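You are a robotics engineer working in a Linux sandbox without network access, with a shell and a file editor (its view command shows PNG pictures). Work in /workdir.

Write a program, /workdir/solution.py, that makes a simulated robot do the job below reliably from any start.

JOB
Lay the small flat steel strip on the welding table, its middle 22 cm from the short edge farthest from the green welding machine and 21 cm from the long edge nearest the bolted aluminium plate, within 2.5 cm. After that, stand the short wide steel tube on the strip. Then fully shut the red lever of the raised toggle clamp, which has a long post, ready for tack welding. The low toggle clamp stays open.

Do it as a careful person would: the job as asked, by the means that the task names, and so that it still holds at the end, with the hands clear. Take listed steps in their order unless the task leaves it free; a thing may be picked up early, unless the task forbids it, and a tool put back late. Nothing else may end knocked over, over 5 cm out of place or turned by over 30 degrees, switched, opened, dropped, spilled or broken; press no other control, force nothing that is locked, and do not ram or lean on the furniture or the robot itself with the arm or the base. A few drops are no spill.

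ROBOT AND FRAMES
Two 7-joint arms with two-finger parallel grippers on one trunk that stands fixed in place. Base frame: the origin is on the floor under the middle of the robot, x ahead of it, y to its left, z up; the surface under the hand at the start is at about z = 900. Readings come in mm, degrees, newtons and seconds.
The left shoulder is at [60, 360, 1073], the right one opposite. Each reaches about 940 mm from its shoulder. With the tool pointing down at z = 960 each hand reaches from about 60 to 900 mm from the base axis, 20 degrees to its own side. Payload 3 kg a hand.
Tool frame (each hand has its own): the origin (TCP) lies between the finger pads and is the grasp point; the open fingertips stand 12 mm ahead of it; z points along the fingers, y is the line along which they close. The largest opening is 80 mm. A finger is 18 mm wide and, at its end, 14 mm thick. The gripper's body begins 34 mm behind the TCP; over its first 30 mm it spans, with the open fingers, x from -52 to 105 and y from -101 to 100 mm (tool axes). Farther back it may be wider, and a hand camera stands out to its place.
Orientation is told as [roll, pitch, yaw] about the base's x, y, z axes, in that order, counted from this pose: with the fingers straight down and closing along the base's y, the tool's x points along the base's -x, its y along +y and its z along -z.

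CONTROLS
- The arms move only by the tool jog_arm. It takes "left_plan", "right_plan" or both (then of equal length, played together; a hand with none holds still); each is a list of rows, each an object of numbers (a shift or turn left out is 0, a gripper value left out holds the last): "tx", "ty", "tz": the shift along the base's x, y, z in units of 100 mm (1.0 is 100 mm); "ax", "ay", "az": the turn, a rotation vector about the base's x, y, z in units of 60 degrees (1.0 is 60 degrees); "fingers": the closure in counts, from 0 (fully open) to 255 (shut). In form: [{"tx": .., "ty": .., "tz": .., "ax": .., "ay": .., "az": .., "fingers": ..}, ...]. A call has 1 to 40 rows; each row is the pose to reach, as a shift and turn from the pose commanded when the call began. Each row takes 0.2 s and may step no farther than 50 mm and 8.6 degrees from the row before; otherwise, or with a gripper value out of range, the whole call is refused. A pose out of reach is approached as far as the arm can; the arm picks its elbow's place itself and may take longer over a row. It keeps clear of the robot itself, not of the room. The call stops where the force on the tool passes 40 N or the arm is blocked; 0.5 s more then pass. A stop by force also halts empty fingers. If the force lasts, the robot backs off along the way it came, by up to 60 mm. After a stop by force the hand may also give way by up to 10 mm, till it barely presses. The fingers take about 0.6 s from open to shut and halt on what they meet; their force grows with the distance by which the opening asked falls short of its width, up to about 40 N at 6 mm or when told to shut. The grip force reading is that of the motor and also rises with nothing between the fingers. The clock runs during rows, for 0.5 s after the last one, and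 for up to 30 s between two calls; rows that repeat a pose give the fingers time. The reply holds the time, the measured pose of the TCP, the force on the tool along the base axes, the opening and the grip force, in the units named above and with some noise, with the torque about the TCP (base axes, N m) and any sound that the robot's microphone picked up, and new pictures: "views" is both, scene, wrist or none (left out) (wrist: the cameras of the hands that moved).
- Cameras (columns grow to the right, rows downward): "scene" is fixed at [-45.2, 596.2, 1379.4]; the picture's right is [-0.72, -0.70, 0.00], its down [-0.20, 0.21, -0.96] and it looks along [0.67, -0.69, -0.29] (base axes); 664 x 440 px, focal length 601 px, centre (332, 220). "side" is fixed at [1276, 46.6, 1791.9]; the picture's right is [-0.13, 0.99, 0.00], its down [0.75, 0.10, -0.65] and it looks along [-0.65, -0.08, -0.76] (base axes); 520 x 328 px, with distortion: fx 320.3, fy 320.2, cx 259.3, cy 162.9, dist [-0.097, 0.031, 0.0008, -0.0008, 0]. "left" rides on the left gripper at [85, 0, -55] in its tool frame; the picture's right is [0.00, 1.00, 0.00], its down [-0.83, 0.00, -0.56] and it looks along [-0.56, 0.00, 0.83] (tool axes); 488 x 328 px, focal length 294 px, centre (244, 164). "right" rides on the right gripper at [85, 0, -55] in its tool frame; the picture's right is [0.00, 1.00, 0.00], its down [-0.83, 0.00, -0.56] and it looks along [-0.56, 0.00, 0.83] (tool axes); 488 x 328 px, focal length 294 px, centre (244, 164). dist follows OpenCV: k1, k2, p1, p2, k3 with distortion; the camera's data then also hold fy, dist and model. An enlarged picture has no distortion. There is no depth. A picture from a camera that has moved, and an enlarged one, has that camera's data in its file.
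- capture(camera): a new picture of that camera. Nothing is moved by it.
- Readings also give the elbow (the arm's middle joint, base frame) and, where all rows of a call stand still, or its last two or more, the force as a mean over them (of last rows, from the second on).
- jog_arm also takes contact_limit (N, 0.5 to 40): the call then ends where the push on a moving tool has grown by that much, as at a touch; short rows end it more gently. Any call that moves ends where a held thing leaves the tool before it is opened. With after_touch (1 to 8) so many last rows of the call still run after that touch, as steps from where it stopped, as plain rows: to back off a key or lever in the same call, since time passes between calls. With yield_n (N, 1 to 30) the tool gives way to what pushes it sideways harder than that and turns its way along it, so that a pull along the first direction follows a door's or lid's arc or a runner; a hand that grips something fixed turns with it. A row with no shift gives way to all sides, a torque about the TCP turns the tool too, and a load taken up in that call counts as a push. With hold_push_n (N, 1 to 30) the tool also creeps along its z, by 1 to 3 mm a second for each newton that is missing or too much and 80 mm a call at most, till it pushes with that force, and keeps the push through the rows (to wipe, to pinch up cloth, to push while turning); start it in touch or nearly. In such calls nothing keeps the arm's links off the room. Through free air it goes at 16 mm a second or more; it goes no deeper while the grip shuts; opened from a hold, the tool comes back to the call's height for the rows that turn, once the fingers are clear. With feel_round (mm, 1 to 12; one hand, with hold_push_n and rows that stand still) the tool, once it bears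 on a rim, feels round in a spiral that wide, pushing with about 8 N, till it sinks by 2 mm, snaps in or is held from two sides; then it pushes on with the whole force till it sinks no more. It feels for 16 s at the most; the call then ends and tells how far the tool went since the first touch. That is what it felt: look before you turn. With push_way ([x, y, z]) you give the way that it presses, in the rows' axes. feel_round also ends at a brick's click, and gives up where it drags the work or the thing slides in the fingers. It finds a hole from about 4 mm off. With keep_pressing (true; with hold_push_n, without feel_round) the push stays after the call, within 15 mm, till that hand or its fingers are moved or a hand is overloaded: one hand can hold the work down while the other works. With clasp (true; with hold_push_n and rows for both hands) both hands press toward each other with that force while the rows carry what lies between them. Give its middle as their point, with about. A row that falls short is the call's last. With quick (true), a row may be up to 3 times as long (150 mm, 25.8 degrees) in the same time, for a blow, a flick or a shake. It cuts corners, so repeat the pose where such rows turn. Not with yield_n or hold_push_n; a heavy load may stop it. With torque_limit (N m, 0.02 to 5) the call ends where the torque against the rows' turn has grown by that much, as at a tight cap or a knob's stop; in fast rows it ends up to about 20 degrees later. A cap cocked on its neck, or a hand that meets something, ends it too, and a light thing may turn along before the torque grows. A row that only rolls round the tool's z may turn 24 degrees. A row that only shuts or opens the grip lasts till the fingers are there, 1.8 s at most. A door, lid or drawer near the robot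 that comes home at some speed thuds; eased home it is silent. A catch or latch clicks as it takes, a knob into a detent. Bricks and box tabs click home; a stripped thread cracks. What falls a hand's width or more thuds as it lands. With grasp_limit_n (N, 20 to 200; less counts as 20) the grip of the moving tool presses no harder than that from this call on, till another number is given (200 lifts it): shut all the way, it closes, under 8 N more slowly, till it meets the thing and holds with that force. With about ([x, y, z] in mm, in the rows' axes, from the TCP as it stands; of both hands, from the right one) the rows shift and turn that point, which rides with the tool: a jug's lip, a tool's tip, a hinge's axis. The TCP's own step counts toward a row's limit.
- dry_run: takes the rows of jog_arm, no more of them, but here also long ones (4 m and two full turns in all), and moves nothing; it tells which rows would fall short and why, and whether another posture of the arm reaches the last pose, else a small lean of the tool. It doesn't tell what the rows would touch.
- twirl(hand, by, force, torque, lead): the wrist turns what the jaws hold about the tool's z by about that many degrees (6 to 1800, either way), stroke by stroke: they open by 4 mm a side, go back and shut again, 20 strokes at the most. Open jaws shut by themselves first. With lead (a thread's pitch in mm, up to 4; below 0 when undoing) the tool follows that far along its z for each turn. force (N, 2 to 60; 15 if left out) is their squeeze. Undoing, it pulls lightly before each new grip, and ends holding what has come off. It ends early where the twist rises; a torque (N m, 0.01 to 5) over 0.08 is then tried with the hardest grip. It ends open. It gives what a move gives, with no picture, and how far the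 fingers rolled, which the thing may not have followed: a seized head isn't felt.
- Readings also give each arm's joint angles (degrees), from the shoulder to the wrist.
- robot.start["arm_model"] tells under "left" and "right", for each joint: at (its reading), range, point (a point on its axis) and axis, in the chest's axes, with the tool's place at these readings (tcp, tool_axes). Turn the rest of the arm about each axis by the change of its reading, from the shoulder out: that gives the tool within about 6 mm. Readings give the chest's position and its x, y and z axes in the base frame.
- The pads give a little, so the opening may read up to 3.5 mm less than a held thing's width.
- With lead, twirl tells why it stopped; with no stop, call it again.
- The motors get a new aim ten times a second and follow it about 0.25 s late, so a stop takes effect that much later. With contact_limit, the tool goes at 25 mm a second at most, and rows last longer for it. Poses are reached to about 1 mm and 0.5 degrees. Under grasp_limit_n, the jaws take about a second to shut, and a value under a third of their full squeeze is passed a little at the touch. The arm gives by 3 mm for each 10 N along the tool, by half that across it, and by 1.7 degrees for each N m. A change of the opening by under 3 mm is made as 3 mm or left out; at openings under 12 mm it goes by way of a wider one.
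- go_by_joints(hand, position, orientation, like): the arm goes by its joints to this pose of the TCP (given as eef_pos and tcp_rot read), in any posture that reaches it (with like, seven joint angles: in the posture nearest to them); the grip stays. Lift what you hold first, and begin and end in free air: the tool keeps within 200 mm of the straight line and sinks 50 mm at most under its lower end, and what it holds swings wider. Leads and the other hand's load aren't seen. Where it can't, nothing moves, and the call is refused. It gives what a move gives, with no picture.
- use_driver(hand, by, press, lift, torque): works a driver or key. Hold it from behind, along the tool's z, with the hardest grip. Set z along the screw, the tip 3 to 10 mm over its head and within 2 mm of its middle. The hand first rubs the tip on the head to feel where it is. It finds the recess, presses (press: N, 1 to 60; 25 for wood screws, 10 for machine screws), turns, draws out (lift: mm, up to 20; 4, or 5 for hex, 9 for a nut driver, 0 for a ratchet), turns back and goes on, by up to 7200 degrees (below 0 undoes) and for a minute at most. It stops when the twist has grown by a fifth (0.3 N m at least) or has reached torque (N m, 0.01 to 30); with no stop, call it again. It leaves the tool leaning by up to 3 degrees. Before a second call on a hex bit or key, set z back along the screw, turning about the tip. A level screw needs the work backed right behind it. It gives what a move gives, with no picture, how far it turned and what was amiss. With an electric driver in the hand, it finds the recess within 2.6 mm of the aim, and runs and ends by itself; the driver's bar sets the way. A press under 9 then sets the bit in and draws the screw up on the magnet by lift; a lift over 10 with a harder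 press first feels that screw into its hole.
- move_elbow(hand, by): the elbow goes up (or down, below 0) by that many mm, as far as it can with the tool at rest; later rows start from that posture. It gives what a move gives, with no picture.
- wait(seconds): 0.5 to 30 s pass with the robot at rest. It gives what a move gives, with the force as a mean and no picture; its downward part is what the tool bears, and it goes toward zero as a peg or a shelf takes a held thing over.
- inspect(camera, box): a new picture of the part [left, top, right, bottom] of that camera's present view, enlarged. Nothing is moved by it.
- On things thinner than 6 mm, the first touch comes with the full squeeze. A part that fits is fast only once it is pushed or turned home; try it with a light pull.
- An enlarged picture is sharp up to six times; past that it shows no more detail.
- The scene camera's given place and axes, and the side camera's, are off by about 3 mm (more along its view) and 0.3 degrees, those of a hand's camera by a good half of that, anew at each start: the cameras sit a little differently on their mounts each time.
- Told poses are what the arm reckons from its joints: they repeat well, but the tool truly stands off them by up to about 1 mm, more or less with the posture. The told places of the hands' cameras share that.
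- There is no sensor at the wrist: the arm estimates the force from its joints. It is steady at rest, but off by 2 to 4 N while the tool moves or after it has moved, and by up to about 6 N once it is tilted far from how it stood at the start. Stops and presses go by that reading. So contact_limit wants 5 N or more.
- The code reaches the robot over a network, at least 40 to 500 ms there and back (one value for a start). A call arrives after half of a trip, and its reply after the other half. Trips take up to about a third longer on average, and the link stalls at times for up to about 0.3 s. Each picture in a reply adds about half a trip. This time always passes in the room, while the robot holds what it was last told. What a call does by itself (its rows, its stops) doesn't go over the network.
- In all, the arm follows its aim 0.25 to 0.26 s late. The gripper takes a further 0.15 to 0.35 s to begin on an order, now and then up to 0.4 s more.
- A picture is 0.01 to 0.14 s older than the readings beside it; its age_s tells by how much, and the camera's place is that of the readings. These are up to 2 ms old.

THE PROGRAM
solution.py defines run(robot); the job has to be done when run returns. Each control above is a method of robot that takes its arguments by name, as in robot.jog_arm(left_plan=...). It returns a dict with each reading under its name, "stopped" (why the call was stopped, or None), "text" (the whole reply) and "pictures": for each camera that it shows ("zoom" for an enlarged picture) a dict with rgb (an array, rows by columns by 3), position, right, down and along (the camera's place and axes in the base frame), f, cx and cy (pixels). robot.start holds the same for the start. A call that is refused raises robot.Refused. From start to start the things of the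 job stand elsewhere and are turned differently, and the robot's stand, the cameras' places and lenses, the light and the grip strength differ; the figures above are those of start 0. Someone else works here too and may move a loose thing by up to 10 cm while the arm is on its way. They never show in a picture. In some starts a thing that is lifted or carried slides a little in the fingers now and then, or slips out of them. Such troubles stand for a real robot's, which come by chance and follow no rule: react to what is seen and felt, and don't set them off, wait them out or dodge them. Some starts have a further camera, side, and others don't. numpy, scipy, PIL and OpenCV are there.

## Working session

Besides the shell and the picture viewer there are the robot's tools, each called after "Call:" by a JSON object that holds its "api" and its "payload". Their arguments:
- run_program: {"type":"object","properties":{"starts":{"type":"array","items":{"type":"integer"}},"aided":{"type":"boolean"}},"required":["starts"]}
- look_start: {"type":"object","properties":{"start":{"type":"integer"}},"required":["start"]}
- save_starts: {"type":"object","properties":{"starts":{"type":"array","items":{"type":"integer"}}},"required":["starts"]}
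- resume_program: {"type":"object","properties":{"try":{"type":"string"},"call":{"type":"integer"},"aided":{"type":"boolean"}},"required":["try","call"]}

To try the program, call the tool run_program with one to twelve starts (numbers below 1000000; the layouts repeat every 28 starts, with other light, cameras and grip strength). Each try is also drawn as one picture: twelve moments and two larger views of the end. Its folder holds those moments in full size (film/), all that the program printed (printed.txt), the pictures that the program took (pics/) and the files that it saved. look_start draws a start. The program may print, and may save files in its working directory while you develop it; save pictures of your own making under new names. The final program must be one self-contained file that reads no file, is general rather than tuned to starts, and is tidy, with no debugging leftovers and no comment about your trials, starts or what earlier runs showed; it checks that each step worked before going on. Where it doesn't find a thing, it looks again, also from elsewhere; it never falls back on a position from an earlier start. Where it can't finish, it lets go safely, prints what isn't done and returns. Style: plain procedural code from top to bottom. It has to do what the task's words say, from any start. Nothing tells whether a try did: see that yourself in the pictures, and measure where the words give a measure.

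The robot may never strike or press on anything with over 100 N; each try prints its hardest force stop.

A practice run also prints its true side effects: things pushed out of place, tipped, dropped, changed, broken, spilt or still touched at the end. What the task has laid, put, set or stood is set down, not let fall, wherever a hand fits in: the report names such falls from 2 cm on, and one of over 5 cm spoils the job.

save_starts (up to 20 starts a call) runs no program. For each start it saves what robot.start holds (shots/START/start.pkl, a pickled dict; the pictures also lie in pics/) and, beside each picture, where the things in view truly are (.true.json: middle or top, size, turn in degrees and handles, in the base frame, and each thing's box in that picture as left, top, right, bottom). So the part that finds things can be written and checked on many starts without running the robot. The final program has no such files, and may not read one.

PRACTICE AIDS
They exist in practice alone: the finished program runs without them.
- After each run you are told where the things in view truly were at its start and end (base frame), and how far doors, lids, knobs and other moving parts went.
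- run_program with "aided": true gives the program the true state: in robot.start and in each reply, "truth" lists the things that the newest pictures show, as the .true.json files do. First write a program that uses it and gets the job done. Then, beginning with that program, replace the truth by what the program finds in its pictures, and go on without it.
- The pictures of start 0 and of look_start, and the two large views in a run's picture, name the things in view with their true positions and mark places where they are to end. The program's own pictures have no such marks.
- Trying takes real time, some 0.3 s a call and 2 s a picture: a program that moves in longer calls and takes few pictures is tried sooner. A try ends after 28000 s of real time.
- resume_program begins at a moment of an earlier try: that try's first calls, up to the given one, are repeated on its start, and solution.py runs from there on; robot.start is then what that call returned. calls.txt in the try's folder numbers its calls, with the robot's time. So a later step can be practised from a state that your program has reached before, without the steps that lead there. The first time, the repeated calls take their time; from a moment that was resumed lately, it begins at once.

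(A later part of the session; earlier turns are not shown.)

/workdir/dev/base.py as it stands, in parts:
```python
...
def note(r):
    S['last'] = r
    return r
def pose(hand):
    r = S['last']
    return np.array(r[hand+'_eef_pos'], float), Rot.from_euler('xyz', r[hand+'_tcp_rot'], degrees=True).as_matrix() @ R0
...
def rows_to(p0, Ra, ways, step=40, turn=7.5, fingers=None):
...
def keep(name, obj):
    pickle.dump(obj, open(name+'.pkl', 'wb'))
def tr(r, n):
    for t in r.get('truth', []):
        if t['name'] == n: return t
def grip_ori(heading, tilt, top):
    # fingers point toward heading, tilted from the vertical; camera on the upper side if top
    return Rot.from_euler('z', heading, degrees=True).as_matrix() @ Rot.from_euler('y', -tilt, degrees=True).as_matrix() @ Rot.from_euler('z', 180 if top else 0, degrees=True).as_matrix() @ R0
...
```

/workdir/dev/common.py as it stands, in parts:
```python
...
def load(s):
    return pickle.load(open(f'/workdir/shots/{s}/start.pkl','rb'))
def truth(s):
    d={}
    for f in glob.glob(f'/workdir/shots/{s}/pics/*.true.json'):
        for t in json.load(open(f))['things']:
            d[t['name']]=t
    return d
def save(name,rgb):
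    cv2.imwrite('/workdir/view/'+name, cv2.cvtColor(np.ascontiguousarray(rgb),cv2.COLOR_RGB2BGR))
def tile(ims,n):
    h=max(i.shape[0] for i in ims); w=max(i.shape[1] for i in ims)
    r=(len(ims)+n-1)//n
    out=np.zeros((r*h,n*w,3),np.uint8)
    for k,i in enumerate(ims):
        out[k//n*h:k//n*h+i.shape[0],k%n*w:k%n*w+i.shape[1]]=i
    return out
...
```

View /workdir/view/a.png

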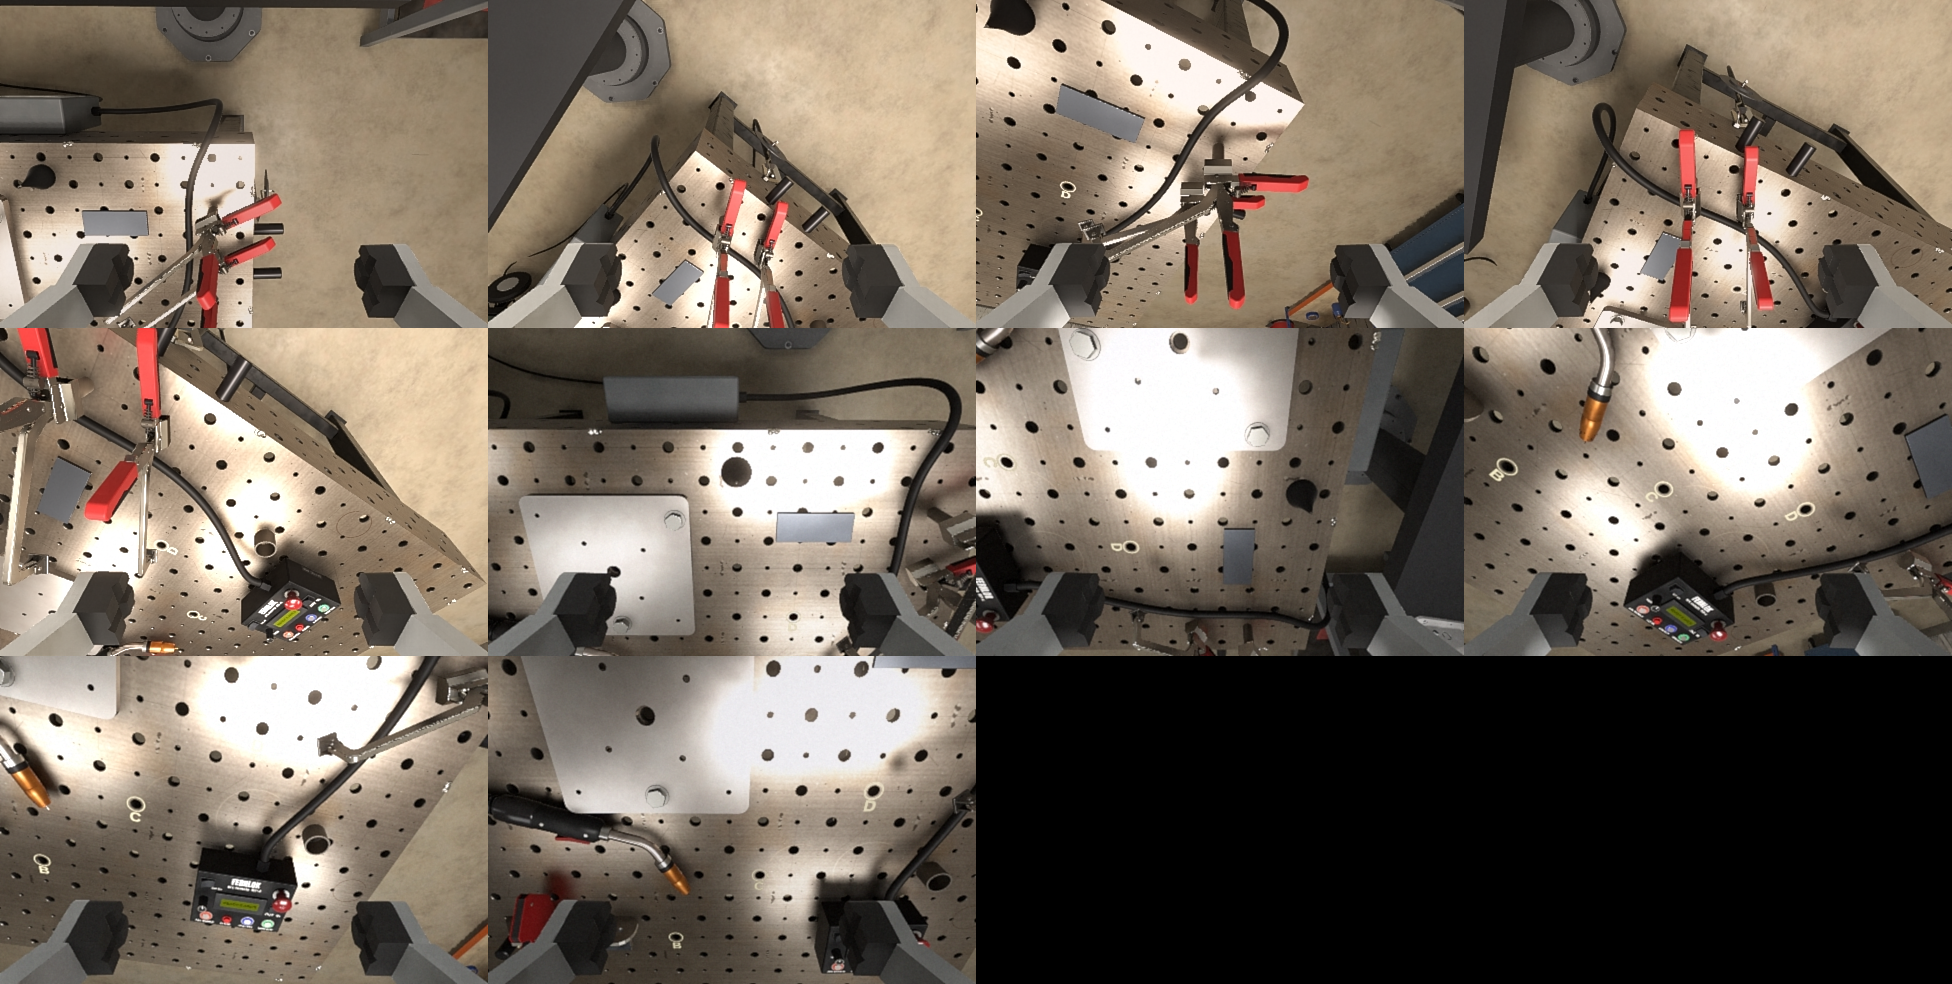

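View /workdir/view/b.png

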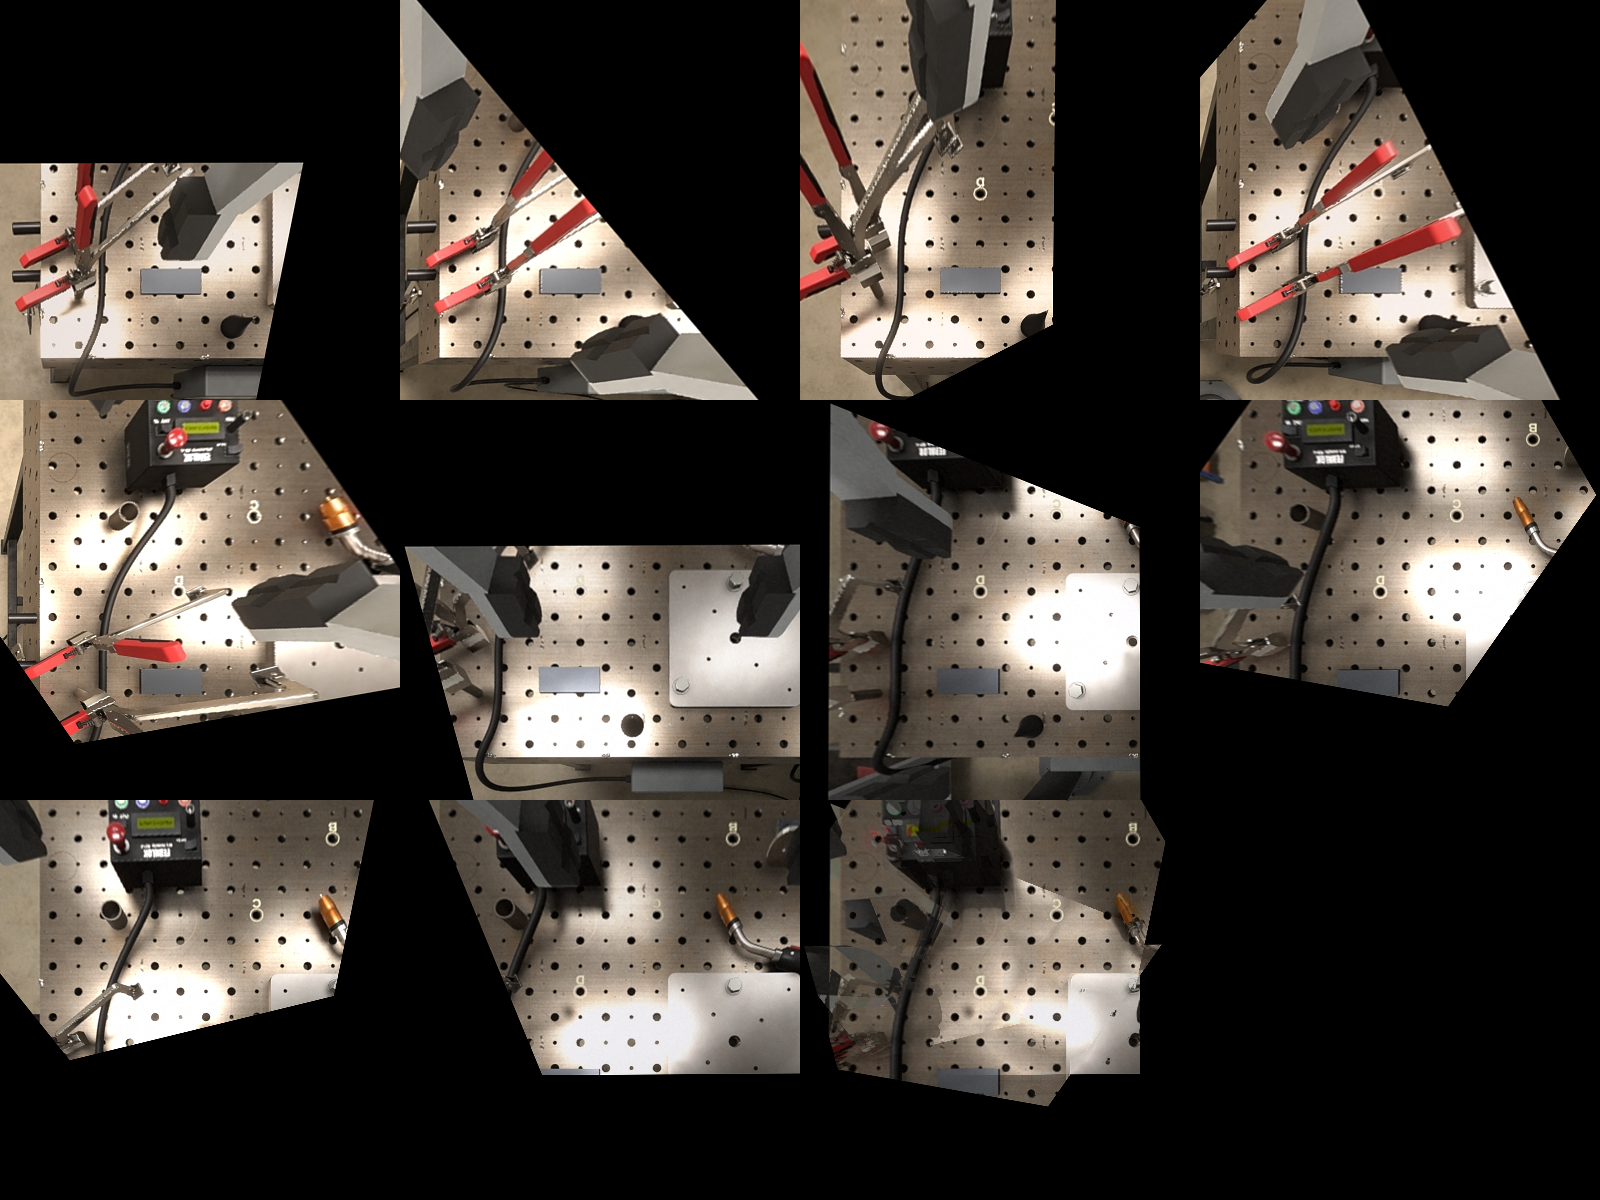

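```bash
cd /workdir/dev; cat > geo.py <<'E'
from common import *
from scipy.spatial.transform import Rotation as Rot
from scipy.spatial import cKDTree
R0 = np.diag([-1.0, 1.0, -1.0])
def grip(h,t,spin):
    h,t,spin=np.broadcast_arrays(h,t,spin)
    return Rot.from_euler('ZYZ',np.stack([h,-t,spin],-1).reshape(-1,3),degrees=True).as_matrix()@R0
def fk(m,q):
    pts=np.array(m['point'])+[0,0,1073.]; ax=np.array(m['axis']); n=len(q)
    R=np.tile(np.eye(3),(n,1,1)); t=np.zeros((n,3)); P=[];A=[]
    for i in range(7):
        P.append(R@pts[i]+t); A.append(R@ax[i])
        R=R@Rot.from_rotvec(np.radians(q[:,i,None]-m['at'][i])*ax[i]).as_matrix()
        t=P[-1]-R@pts[i]
    return np.stack(P,1),np.stack(A,1),R@(np.array(m['tcp'])+[0,0,1073.])+t,R@np.array(m['tool_axes']).T
def ik(m,q,p,R,n=30,damp=3.):
    lo,hi=np.array(m['range']).T
    for _ in range(n):
        P,A,t,T=fk(m,q)
        e=np.concatenate([p-t,200*Rot.from_matrix(R@T.transpose(0,2,1)).as_rotvec()],1)
        J=np.concatenate([np.cross(A,t[:,None]-P),200*A],2)
        dq=np.degrees(J@np.linalg.solve(J.transpose(0,2,1)@J+damp**2*np.eye(6),e[...,None]))[...,0]
        dq/=np.maximum(1,np.abs(dq).max(1,keepdims=True)/12)
        q=np.clip(q+dq,lo,hi)
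    return q,np.linalg.norm(e,axis=1)
def line(a,b,r,step=5):
    a=np.array(a,float);b=np.array(b,float);n=int(np.linalg.norm(b-a)/step)+2
    return np.c_[np.linspace(a,b,n),np.full(n,r)]
def block(lo,hi,r,step):
    ax=[np.linspace(a+r,b-r,max(1,int(np.ceil((b-a-2*r)/step))+1)) if b-a>2*r else np.array([(a+b)/2]) for a,b in zip(lo,hi)]
    g=np.stack(np.meshgrid(*ax,indexing='ij'),-1).reshape(-1,3)
    return np.c_[g,np.full(len(g),r)]
HAND=np.vstack([block((-22,-102,-62),(22,102,-34),10,12),block((-28,-102,-112),(28,102,-62),14,18),block((-52,-16,-83),(-28,16,-45),5,8),
  line((30,0,-93),(82,0,-74),8),block((76,-17,-84),(110,17,-49),10,8),line((0,0,-110),(0,0,-220),46,20),line((0,-70,-130),(0,-40,-130),26,15)])
def arm_balls(m,q,side=1):
    P,A,t,T=fk(m,q); W=P[:,5];a5=A[:,4]*side;a6=A[:,5]*side
    B=[(W+a6*d,49) for d in (0,42,84)]+[(W-a5*d+a6*e,r) for d,e,r in ((50,92,38),(100,85,33),(150,72,33),(195,40,45),(240,0,58),(300,0,58),(370,0,58))]+[(P[:,3],75)]
    C=np.concatenate([np.stack([b for b,r in B],1),t[:,None]+HAND[:,:3]@T.transpose(0,2,1)],1)
    return C,np.r_[[r for b,r in B],HAND[:,3]]
def clamp(A,yaw,opening):
    u=np.array([np.cos(yaw),np.sin(yaw),0]); z=np.array([0,0,1.]); A=np.array(A,float)
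    c,s=np.cos(np.radians(opening-35.6)),np.sin(np.radians(opening-35.6))
    X=lambda a,b:A+u*a+z*b
    Y=lambda a,b:X(a*c+b*s,-a*s+b*c)
    L=[line(Y(0,0),Y(-12,48),10),line(Y(-12,48),Y(-120,127),8),line(Y(-120,127),Y(-139,100),8),line(Y(-150,97),Y(-135,92),11),
       line(X(8,30),X(22,172),12),line(X(30,3),X(120,12),14),line(X(-8,-15),X(8,-15),20),line(X(0,0),X(0,-70),10)]
    return np.vstack(L)
def world():
    cab=[(430,130),(520,100),(620,103),(700,95),(780,75),(850,42),(920,5),(955,-10)]
    L=[clamp((563,141,977),np.radians(117),35.6),clamp((665,141,929),np.radians(118),21.5)]
    L+=[line((*a,909),(*b,909),9) for a,b in zip(cab,cab[1:])]
    L+=[block((962,-100,900),(1080,52,968),5,8),line((988,29,960),(988,29,975),15)]
    return np.vstack(L)
def clear(C,r,Wd):
    out=np.full(C.shape[:2],1e3)
    for rr in np.unique(Wd[:,3]):
        d,_=cKDTree(Wd[Wd[:,3]==rr,:3]).query(C.reshape(-1,3),distance_upper_bound=130)
        out=np.minimum(out,d.reshape(C.shape[:2])-rr-r)
    return np.minimum(out,C[...,2]-r-900)
if __name__=='__main__':
    import sys
    rng=np.random.default_rng(0)
    for s in (7,17,24,9,13,1,21):
        st=load(s); t=truth(s); off=np.array(t['welding table rear corner']['top'])-[650,-60,900]
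        Wd=world(); Wd[:,:3]+=off; T=np.array(t['tube offcut']['centre'])
        for hand in ('right','left'):
          for back,z in ((0,922),(6,926),(17,928)):
            m=st['arm_model'][hand]; sh=np.array(m['point'][0]); d0=np.degrees(np.arctan2(T[1]-sh[1],T[0]-sh[0]))
            n=1500
            h=d0+rng.uniform(-60,60,n); tl=rng.uniform(15,70,n); top=rng.random(n)<.7
            sg=1 if hand=='right' else -1
            R=grip(h,tl,top*180.); p=T*[1,1,0]+[0,0,z]-back*np.c_[np.cos(np.radians(h)),np.sin(np.radians(h)),0*h]
            q=np.tile([d0*sg,50,0,70,0,20,0],(n,1))+rng.normal(0,1,(n,7))*[10,5,20,5,30,5,0]; q[:,6]=-sg*(h-d0)-180*top
            q,e=ik(m,q,p,R); ok=e<1
            if not ok.any(): print(s,hand,back,'none'); continue
            C,r=arm_balls(m,q[ok],sg if False else 1) if hand=='right' else (None,None)
            if hand=='left':
                P,A,tt,TT=fk(m,q[ok]); W=P[:,5];a5=-A[:,4];a6=-A[:,5]
                B=[(W+a6*d,49) for d in (0,42,84)]+[(W-a5*d+a6*e_,r) for d,e_,r in ((50,92,38),(100,85,33),(150,72,33),(195,40,45),(240,0,58),(300,0,58),(370,0,58))]+[(P[:,3],75)]
                C=np.concatenate([np.stack([b for b,r in B],1),tt[:,None]+(HAND[:,:3]*[1,-1,1])@TT.transpose(0,2,1)],1); r=np.r_[[r for b,r in B],HAND[:,3]]
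            c=clear(C,r,Wd); cm=c.min(1); i=cm.argmax()
            print(s,hand,back,'n',ok.sum(),'n>8:',(cm>8).sum(),'best %.0f'%cm[i],'ball',c[i].argmin(),'h %.0f t %.0f'%(h[ok][i],tl[ok][i]),top[ok][i],q[ok][i].round())
E
time python3 geo.py
```

```text
7 right 0 n 232 n>8: 0 best -8 ball 1 h 40 t 64 True [   5.   87.   50.   40.  -28.    5. -209.]
7 right 6 n 349 n>8: 0 best -4 ball 1 h 42 t 64 True [   1.   85.   53.   46.  -31.    5. -209.]
7 right 17 n 519 n>8: 0 best -1 ball 1 h 33 t 51 True [   6.   72.   31.   52.  -34.   12. -180.]
7 left 0 n 426 n>8: 0 best -13 ball 5 h -43 t 43 True [  10.   79.   33.   34.  -14.   32. -208.]
7 left 6 n 468 n>8: 0 best -10 ball 5 h -42 t 48 True [   6.   72.   31.   49.   -9.   20. -209.]
7 left 17 n 565 n>8: 0 best -10 ball 5 h -48 t 39 False [ 13.  70.  16.  43.  10.  35. -41.]
17 right 0 n 1192 n>8: 0 best 8 ball 4 h 76 t 17 False [ 20.  73.  16.  28.  -1.  69. -53.]
17 right 6 n 1219 n>8: 0 best 7 ball 2 h 73 t 18 False [ 24.  64.  -1.  43.  16.  62. -55.]
17 right 17 n 1245 n>8: 0 best 2 ball 0 h 63 t 22 False [ 26.  54.  -3.  61.  22.  49. -51.]
17 left 0 n 1223 n>8: 0 best 6 ball 114 h -59 t 51 True [ -22.   74.   62.   81.  -44.   17. -209.]
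17 left 6 n 1251 n>8: 0 best 7 ball 113 h -60 t 50 True [ -23.   74.   63.   82.  -44.   19. -209.]
17 left 17 n 1244 n>8: 1 best 9 ball 113 h -62 t 40 True [ -21.   69.   60.   80.  -42.   29. -209.]
24 right 0 n 1246 n>8: 32 best 25 ball 181 h 71 t 16 False [ 19.  62.  17.  48.  -5.  59. -43.]
24 right 6 n 1238 n>8: 30 best 29 ball 79 h 76 t 15 False [ 27.  61.  -3.  47.  16.  63. -56.]
24 right 17 n 1247 n>8: 29 best 23 ball 79 h 79 t 15 False [ 26.  59.  -1.  51.  15.  62. -59.]
24 left 0 n 1266 n>8: 253 best 43 ball 305 h -63 t 24 True [ -11.   58.   47.   76.  -31.   43. -209.]
24 left 6 n 1249 n>8: 232 best 47 ball 311 h -74 t 15 False [  3.  53.  28.  68. -12.  54. -48.]
24 left 17 n 1223 n>8: 268 best 50 ball 305 h -61 t 18 True [  -8.   52.   40.   78.  -25.   46. -209.]
9 right 0 n 1093 n>8: 1 best 8 ball 2 h 36 t 19 True [  14.   67.   19.   42.  -15.   55. -190.]
9 right 6 n 1161 n>8: 5 best 11 ball 311 h 81 t 33 False [ 11.  75.  22.  28.  10.  65. -70.]
9 right 17 n 1174 n>8: 3 best 13 ball 12 h 82 t 31 False [ 12.  71.  13.  32.  18.  65. -73.]
9 left 0 n 885 n>8: 0 best -5 ball 170 h 19 t 54 True [  53.   73.  -46.   54.   -7.   32. -108.]
9 left 6 n 907 n>8: 0 best -3 ball 1 h -18 t 22 False [ 37.  79. -45.  26.  43.  60.   2.]
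9 left 17 n 1007 n>8: 0 best -2 ball 7 h -39 t 21 True [  30.   66.  -12.   43.   19.   53. -201.]
13 right 0 n 1257 n>8: 0 best 6 ball 81 h 57 t 54 True [ -23.   77.   63.   80.  -46.   14. -209.]
13 right 6 n 1251 n>8: 5 best 12 ball 42 h 80 t 30 False [  8.  58.  18.  57.  14.  53. -71.]
13 right 17 n 1262 n>8: 18 best 20 ball 42 h 83 t 25 False [ 19.  59.  -1.  52.  27.  61. -76.]
13 left 0 n 1121 n>8: 0 best 6 ball 1 h -52 t 19 False [ 33.  71. -20.  34.  30.  61. -35.]
13 left 6 n 1150 n>8: 0 best 6 ball 7 h -47 t 16 True [  32.   71.  -19.   31.   26.   65. -207.]
13 left 17 n 1194 n>8: 0 best 1 ball 208 h 31 t 65 True [ 50.  65. -26.  55. -51.  51. -76.]
1 right 0 n 199 n>8: 19 best 14 ball 82 h 10 t 48 True [   7.   79.    3.   31.    1.   22. -184.]
1 right 6 n 330 n>8: 63 best 24 ball 216 h 22 t 44 True [   3.   81.   15.   26.   -0.   32. -202.]
1 right 17 n 453 n>8: 114 best 34 ball 216 h 23 t 37 True [   5.   79.    8.   25.    5.   40. -202.]
1 left 0 none
1 left 6 none
1 left 17 none
21 right 0 n 610 n>8: 4 best 12 ball 314 h 7 t 42 True [  11.   66.    6.   51.  -25.   22. -156.]
21 right 6 n 671 n>8: 1 best 9 ball 313 h 7 t 43 True [  16.   63.   -2.   57.  -13.   17. -160.]
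21 right 17 n 791 n>8: 1 best 9 ball 211 h 51 t 34 False [  9.  74.   7.  30.  20.  51. -51.]
21 left 0 none
21 left 6 none
21 left 17 none
real	0m40.836s
user	0m40.632s
sys	0m0.254s
```

```bash
cd /workdir/dev; cat > ikt.py <<'E'
from geo import *
from scipy.spatial.transform import Slerp
np.set_printoptions(linewidth=200,suppress=True,precision=1)
def follow(m,q,ways):
    q=np.array([q],float)
    _,_,p,R=fk(m,q); p=p[0];R=R[0]
    for p1,R1 in ways:
        rv=Rot.from_matrix(R1@R.T).as_rotvec(); n=int(max(np.linalg.norm(p1-p)/20,np.degrees(np.linalg.norm(rv))/4))+1
        for k in range(1,n+1):
            q,e=ik(m,q,(p+(p1-p)*k/n)[None],(Rot.from_rotvec(rv*k/n).as_matrix()@R)[None],n=3)
        p,R=np.array(p1,float),R1
    return q[0]
if __name__=='__main__':
  for s in (35,43):
    D=pickle.load(open(f'/workdir/runs/008_start{s}/pics.pkl','rb')); P=D['pics']
    for a,b in zip(P,P[1:]):
        if a['tag'][0]!=b['tag'][0]: continue
        m=D['start']['arm_model']['left' if a['tag'][0]=='L' else 'right']
        q=follow(m,a['q'],[b['pose']]); print(b['tag'],np.array(b['q']),q-b['q'])
  m=load(1)['arm_model']['right']
  o=lambda *r:Rot.from_euler('xyz',r,degrees=True).as_matrix()@R0
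  L=[([649.2,-249.5,1149.9],[-0.1,-0.3,-171.9],[14.9,7.0,-4.6,98.0,0.7,75.3,-177.9]),([852.5,-247.5,1020.2],[-0.1,49.9,-172.2],[9.7,34.6,-1.1,98.2,5.8,-2.6,-184.6]),([925.1,-236.7,954.1],[0.1,55.3,-171.7],[8.4,55.4,0.2,74.8,3.1,-5.5,-183.2]),([975.4,-229.7,923.9],[0,55,-171.7],[8.4,74.6,-0.4,43.3,1.6,7.1,-181.4]),([875.8,-243.7,936.2],[0.1,55,-171.7],[7.5,48.5,1.8,90.9,4.5,-14.4,-185.2]),([700.1,-129.9,935.9],[0.4,55.1,-144.6],[-8.8,34.3,23.1,123.9,-25.3,-28.0,-182.4]),([700.5,-129.8,923.8],[0.3,55.1,-144.8],[-7.6,35.8,21.9,123.3,-25.0,-29.2,-182.8]),([659.0,-159.8,999.5],[0.1,54.7,-145.3],[-20.5,20.9,29.9,133.4,-37.3,-25.4,-170.1])]
  for a,b in zip(L,L[1:]):
    q=follow(m,a[2],[(np.array(b[0]),o(*b[1]))]); print(np.array(b[2]),q-b[2])
E
python3 ikt.py
```

```text
L2 [ 16.7 -24.4  -1.  106.8  -7.3 107.6 -35.8] [ 0.2 -0.  -0.2  0.  -0.1 -0.   0.1]
L3 [ 11.1 -18.1  31.6 110.6   4.9  83.1  68. ] [ 0.1  0.   0.  -0.  -0.1  0.1  0.1]
L4 [ 14.1 -17.4  -0.7 110.4  -4.1  90.  -49.5] [ 0.   0.  -0.1  0.   0.  -0.   0. ]
L5 [ 12.7  25.5  -1.   59.7   0.4  94.8 -43.4] [ 0.3 -0.  -0.5  0.   0.2  0.  -0.1]
R2 [  7.8   0.1  -5.   96.3  -4.9  84.  -86.8] [ 0.2  0.1 -0.3  0.   0.   0.  -0. ]
R3 [  3.8  40.9  -7.   39.    4.7 100.3 -55.5] [ 0.3  0.  -0.6  0.1  0.4 -0.1 -0.2]
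R4 [ 20.9  46.   -9.   27.1   6.4 106.8   3. ] [ 0.2 -0.8 -0.   1.5 -0.1 -0.6 -0. ]
R5 [11.  16.5 -8.2 73.9  2.7 94.7  2.8] [  8.    0.6 -10.2  -0.    2.8   0.2  -1.8]
L2 [ 15.6 -24.1  -0.3 106.5  -7.2 107.8 -36.7] [ 0.2 -0.  -0.1 -0.1 -0.   0.1  0. ]
L3 [  6.8 -34.3  45.2 115.4  18.8  88.7  74.2] [-0.5 -0.2  0.3  0.   0.2  0.1 -0.3]
L4 [ 26.7 -38.8   0.7 127.6  -2.5  95.  -36.1] [-0.2 -0.1  0.1 -0.   0.   0.  -0. ]
L5 [ 23.3  -2.7  -2.7  98.1  -0.3  84.9 -34.6] [ 0.6  0.  -0.6  0.   0.   0.  -0. ]
R2 [ 21.2 -28.3 -19.  123.4 -14.   84.4 -84.4] [ 0.3 -0.  -0.2 -0.  -0.1 -0.1  0.2]
R3 [ 17.8   1.6 -22.2  97.8   0.8  80.7 -59.6] [ 0.9  0.  -0.9 -0.1  0.   0.   0.1]
R4 [28.4  0.4 -8.6 96.1 -0.2 83.7 10. ] [ 1.2 -0.1 -1.2  0.1  0.1 -0.1  0. ]
R5 [ 22.6 -13.7 -19.8 109.8  -4.3  88.3   3.4] [-2.6  0.1  2.3  0.1  0.5 -0.1 -0.4]
[   9.7   34.6   -1.1   98.2    5.8   -2.6 -184.6] [-0.1  0.   0.  -0.1 -0.8 -0.   0.7]
[   8.4   55.4    0.2   74.8    3.1   -5.5 -183.2] [ 0.3  0.  -0.1 -0.1  2.   0.  -1.7]
[   8.4   74.6   -0.4   43.3    1.6    7.1 -181.4] [ 0.3  0.  -0.5 -0.   1.3  0.  -0.8]
[   7.5   48.5    1.8   90.9    4.5  -14.4 -185.2] [ 0.3  0.  -1.  -0.  -2.7  0.   3. ]
[  -8.8   34.3   23.1  123.9  -25.3  -28.  -182.4] [-3.1  0.7  4.1  0.5  3.6  0.5 -4.9]
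[  -7.6   35.8   21.9  123.3  -25.   -29.2 -182.8] [-0.2  0.1  0.3  0.1  0.4 -0.  -0.5]
[ -20.5   20.9   29.9  133.4  -37.3  -25.4 -170.1] [-1.1  0.2  1.5  0.3  1.4  0.2 -1.6]
```

```bash
cd /workdir/dev; python3 -c "
from common import *
ims=[cv2.resize(load(s)['pictures']['right' if s%2 else 'left']['rgb'],None,fx=.66,fy=.66,interpolation=cv2.INTER_AREA) for s in range(28)]
save('a.png',tile(ims,6))
"
```

```text
(no output)
```

View /workdir/view/a.png

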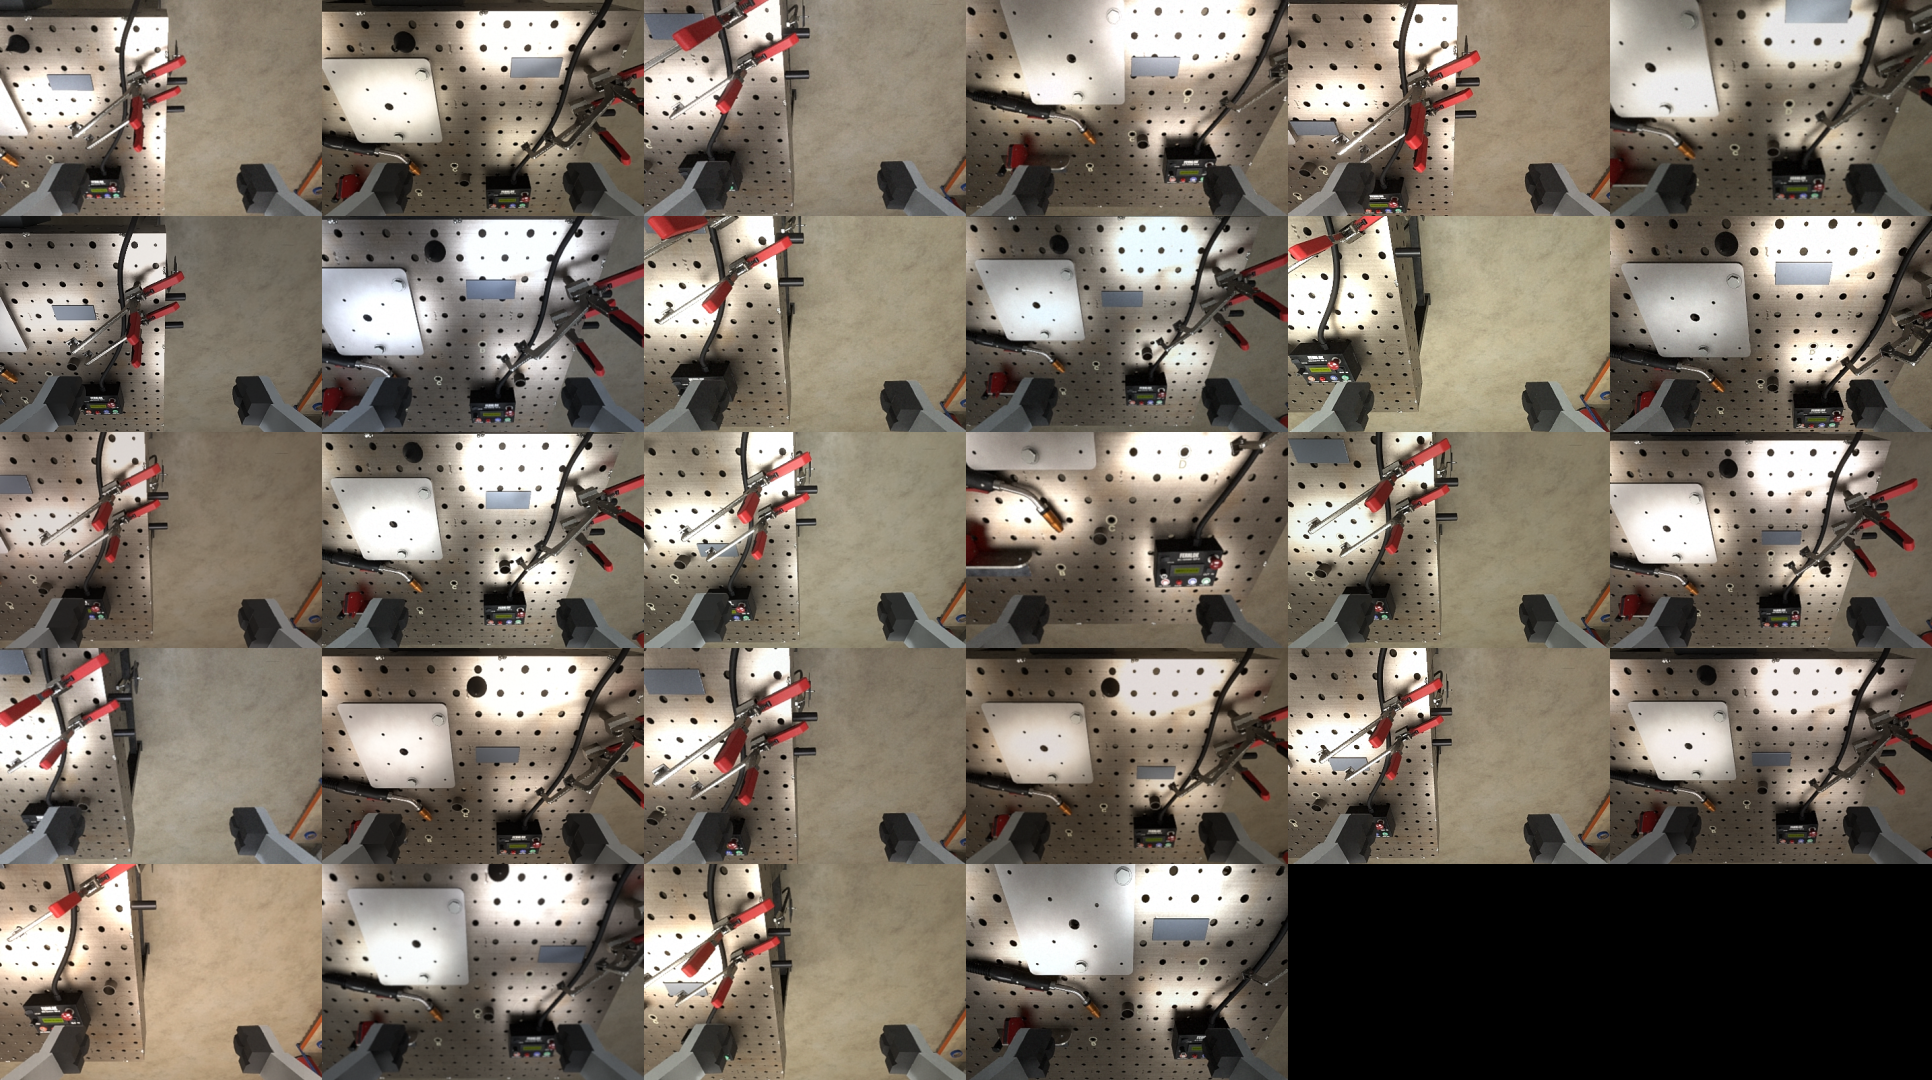

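```bash
cd /workdir; cat > dev/e5.py <<'E'
def run(robot):
    note(robot.start)
    pics=[]
    off = np.array(tr(robot.start,'welding table rear corner')['top']) - [650,-60,900]
    def look(hand, p, h, t, tag, top=False, pre=[]):
        R = grip_ori(h,t,top); p=np.array(p,float)
        sh = np.array([60, 360 if hand=='left' else -360, 1073.])
        while True:
            d = p-207*R[:,2]-sh; a = d@R[:,2]
            if np.hypot(a, np.linalg.norm(d-a*R[:,2])-88) < 695: break
            p[:2] -= 5*(p-sh)[:2]/np.linalg.norm((p-sh)[:2])
        p0, Ra = pose(hand)
        rows = rows_to(p0, Ra, [(p0,Q) for Q in pre]+[(p, R)], 45, 8)
        r = note(robot.jog_arm(**{hand+'_plan': rows+[rows[-1]]}, views='wrist' if tag else 'none'))
        e = np.linalg.norm(pose(hand)[0]-p)
        if e > 3 or r['stopped']: print(tag, 'short', e, r['stopped'])
        if tag:
            d = dict(r['pictures'][hand]); d['tag'] = tag; d['q'] = r[hand+'_joint angles']; d['pose'] = pose(hand); pics.append(d)
    look('right', (420,-420,1300), 0, 0, None)
    look('left', (400,150,1330), 0, -20, 'L1')
    look('left', (420,290,1310), -50, -12, 'L2')
    look('left', off+(390,60,1240), 27, 5, 'L3')
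    look('left', off+(500,320,1250), -63, -5, 'L4')
    look('left', off+(740,270,1230), -55, 0, 'L5')
    look('left', (380,420,1300), 0, 0, None)
    look('right', off+(450,-170,1250), 0, -15, 'R1')
    look('right', off+(780,-300,1200), 55, 0, 'R2')
    look('right', off+(620,-280,1220), 90, -5, 'R3')
    look('right', off+(660,-90,1230), 15, 35, 'R4', True)
    look('right', off+(860,0,1210), 20, 45, 'R5', True)
    look('right', off+(900,-230,1200), 5, 42, 'R6', True)
    keep('pics', dict(pics=pics, off=off, truth=robot.start['truth'], start={k:v for k,v in robot.start.items()}))
E
cat dev/base.py dev/e5.py > solution.py
```

```text
(no output)
```

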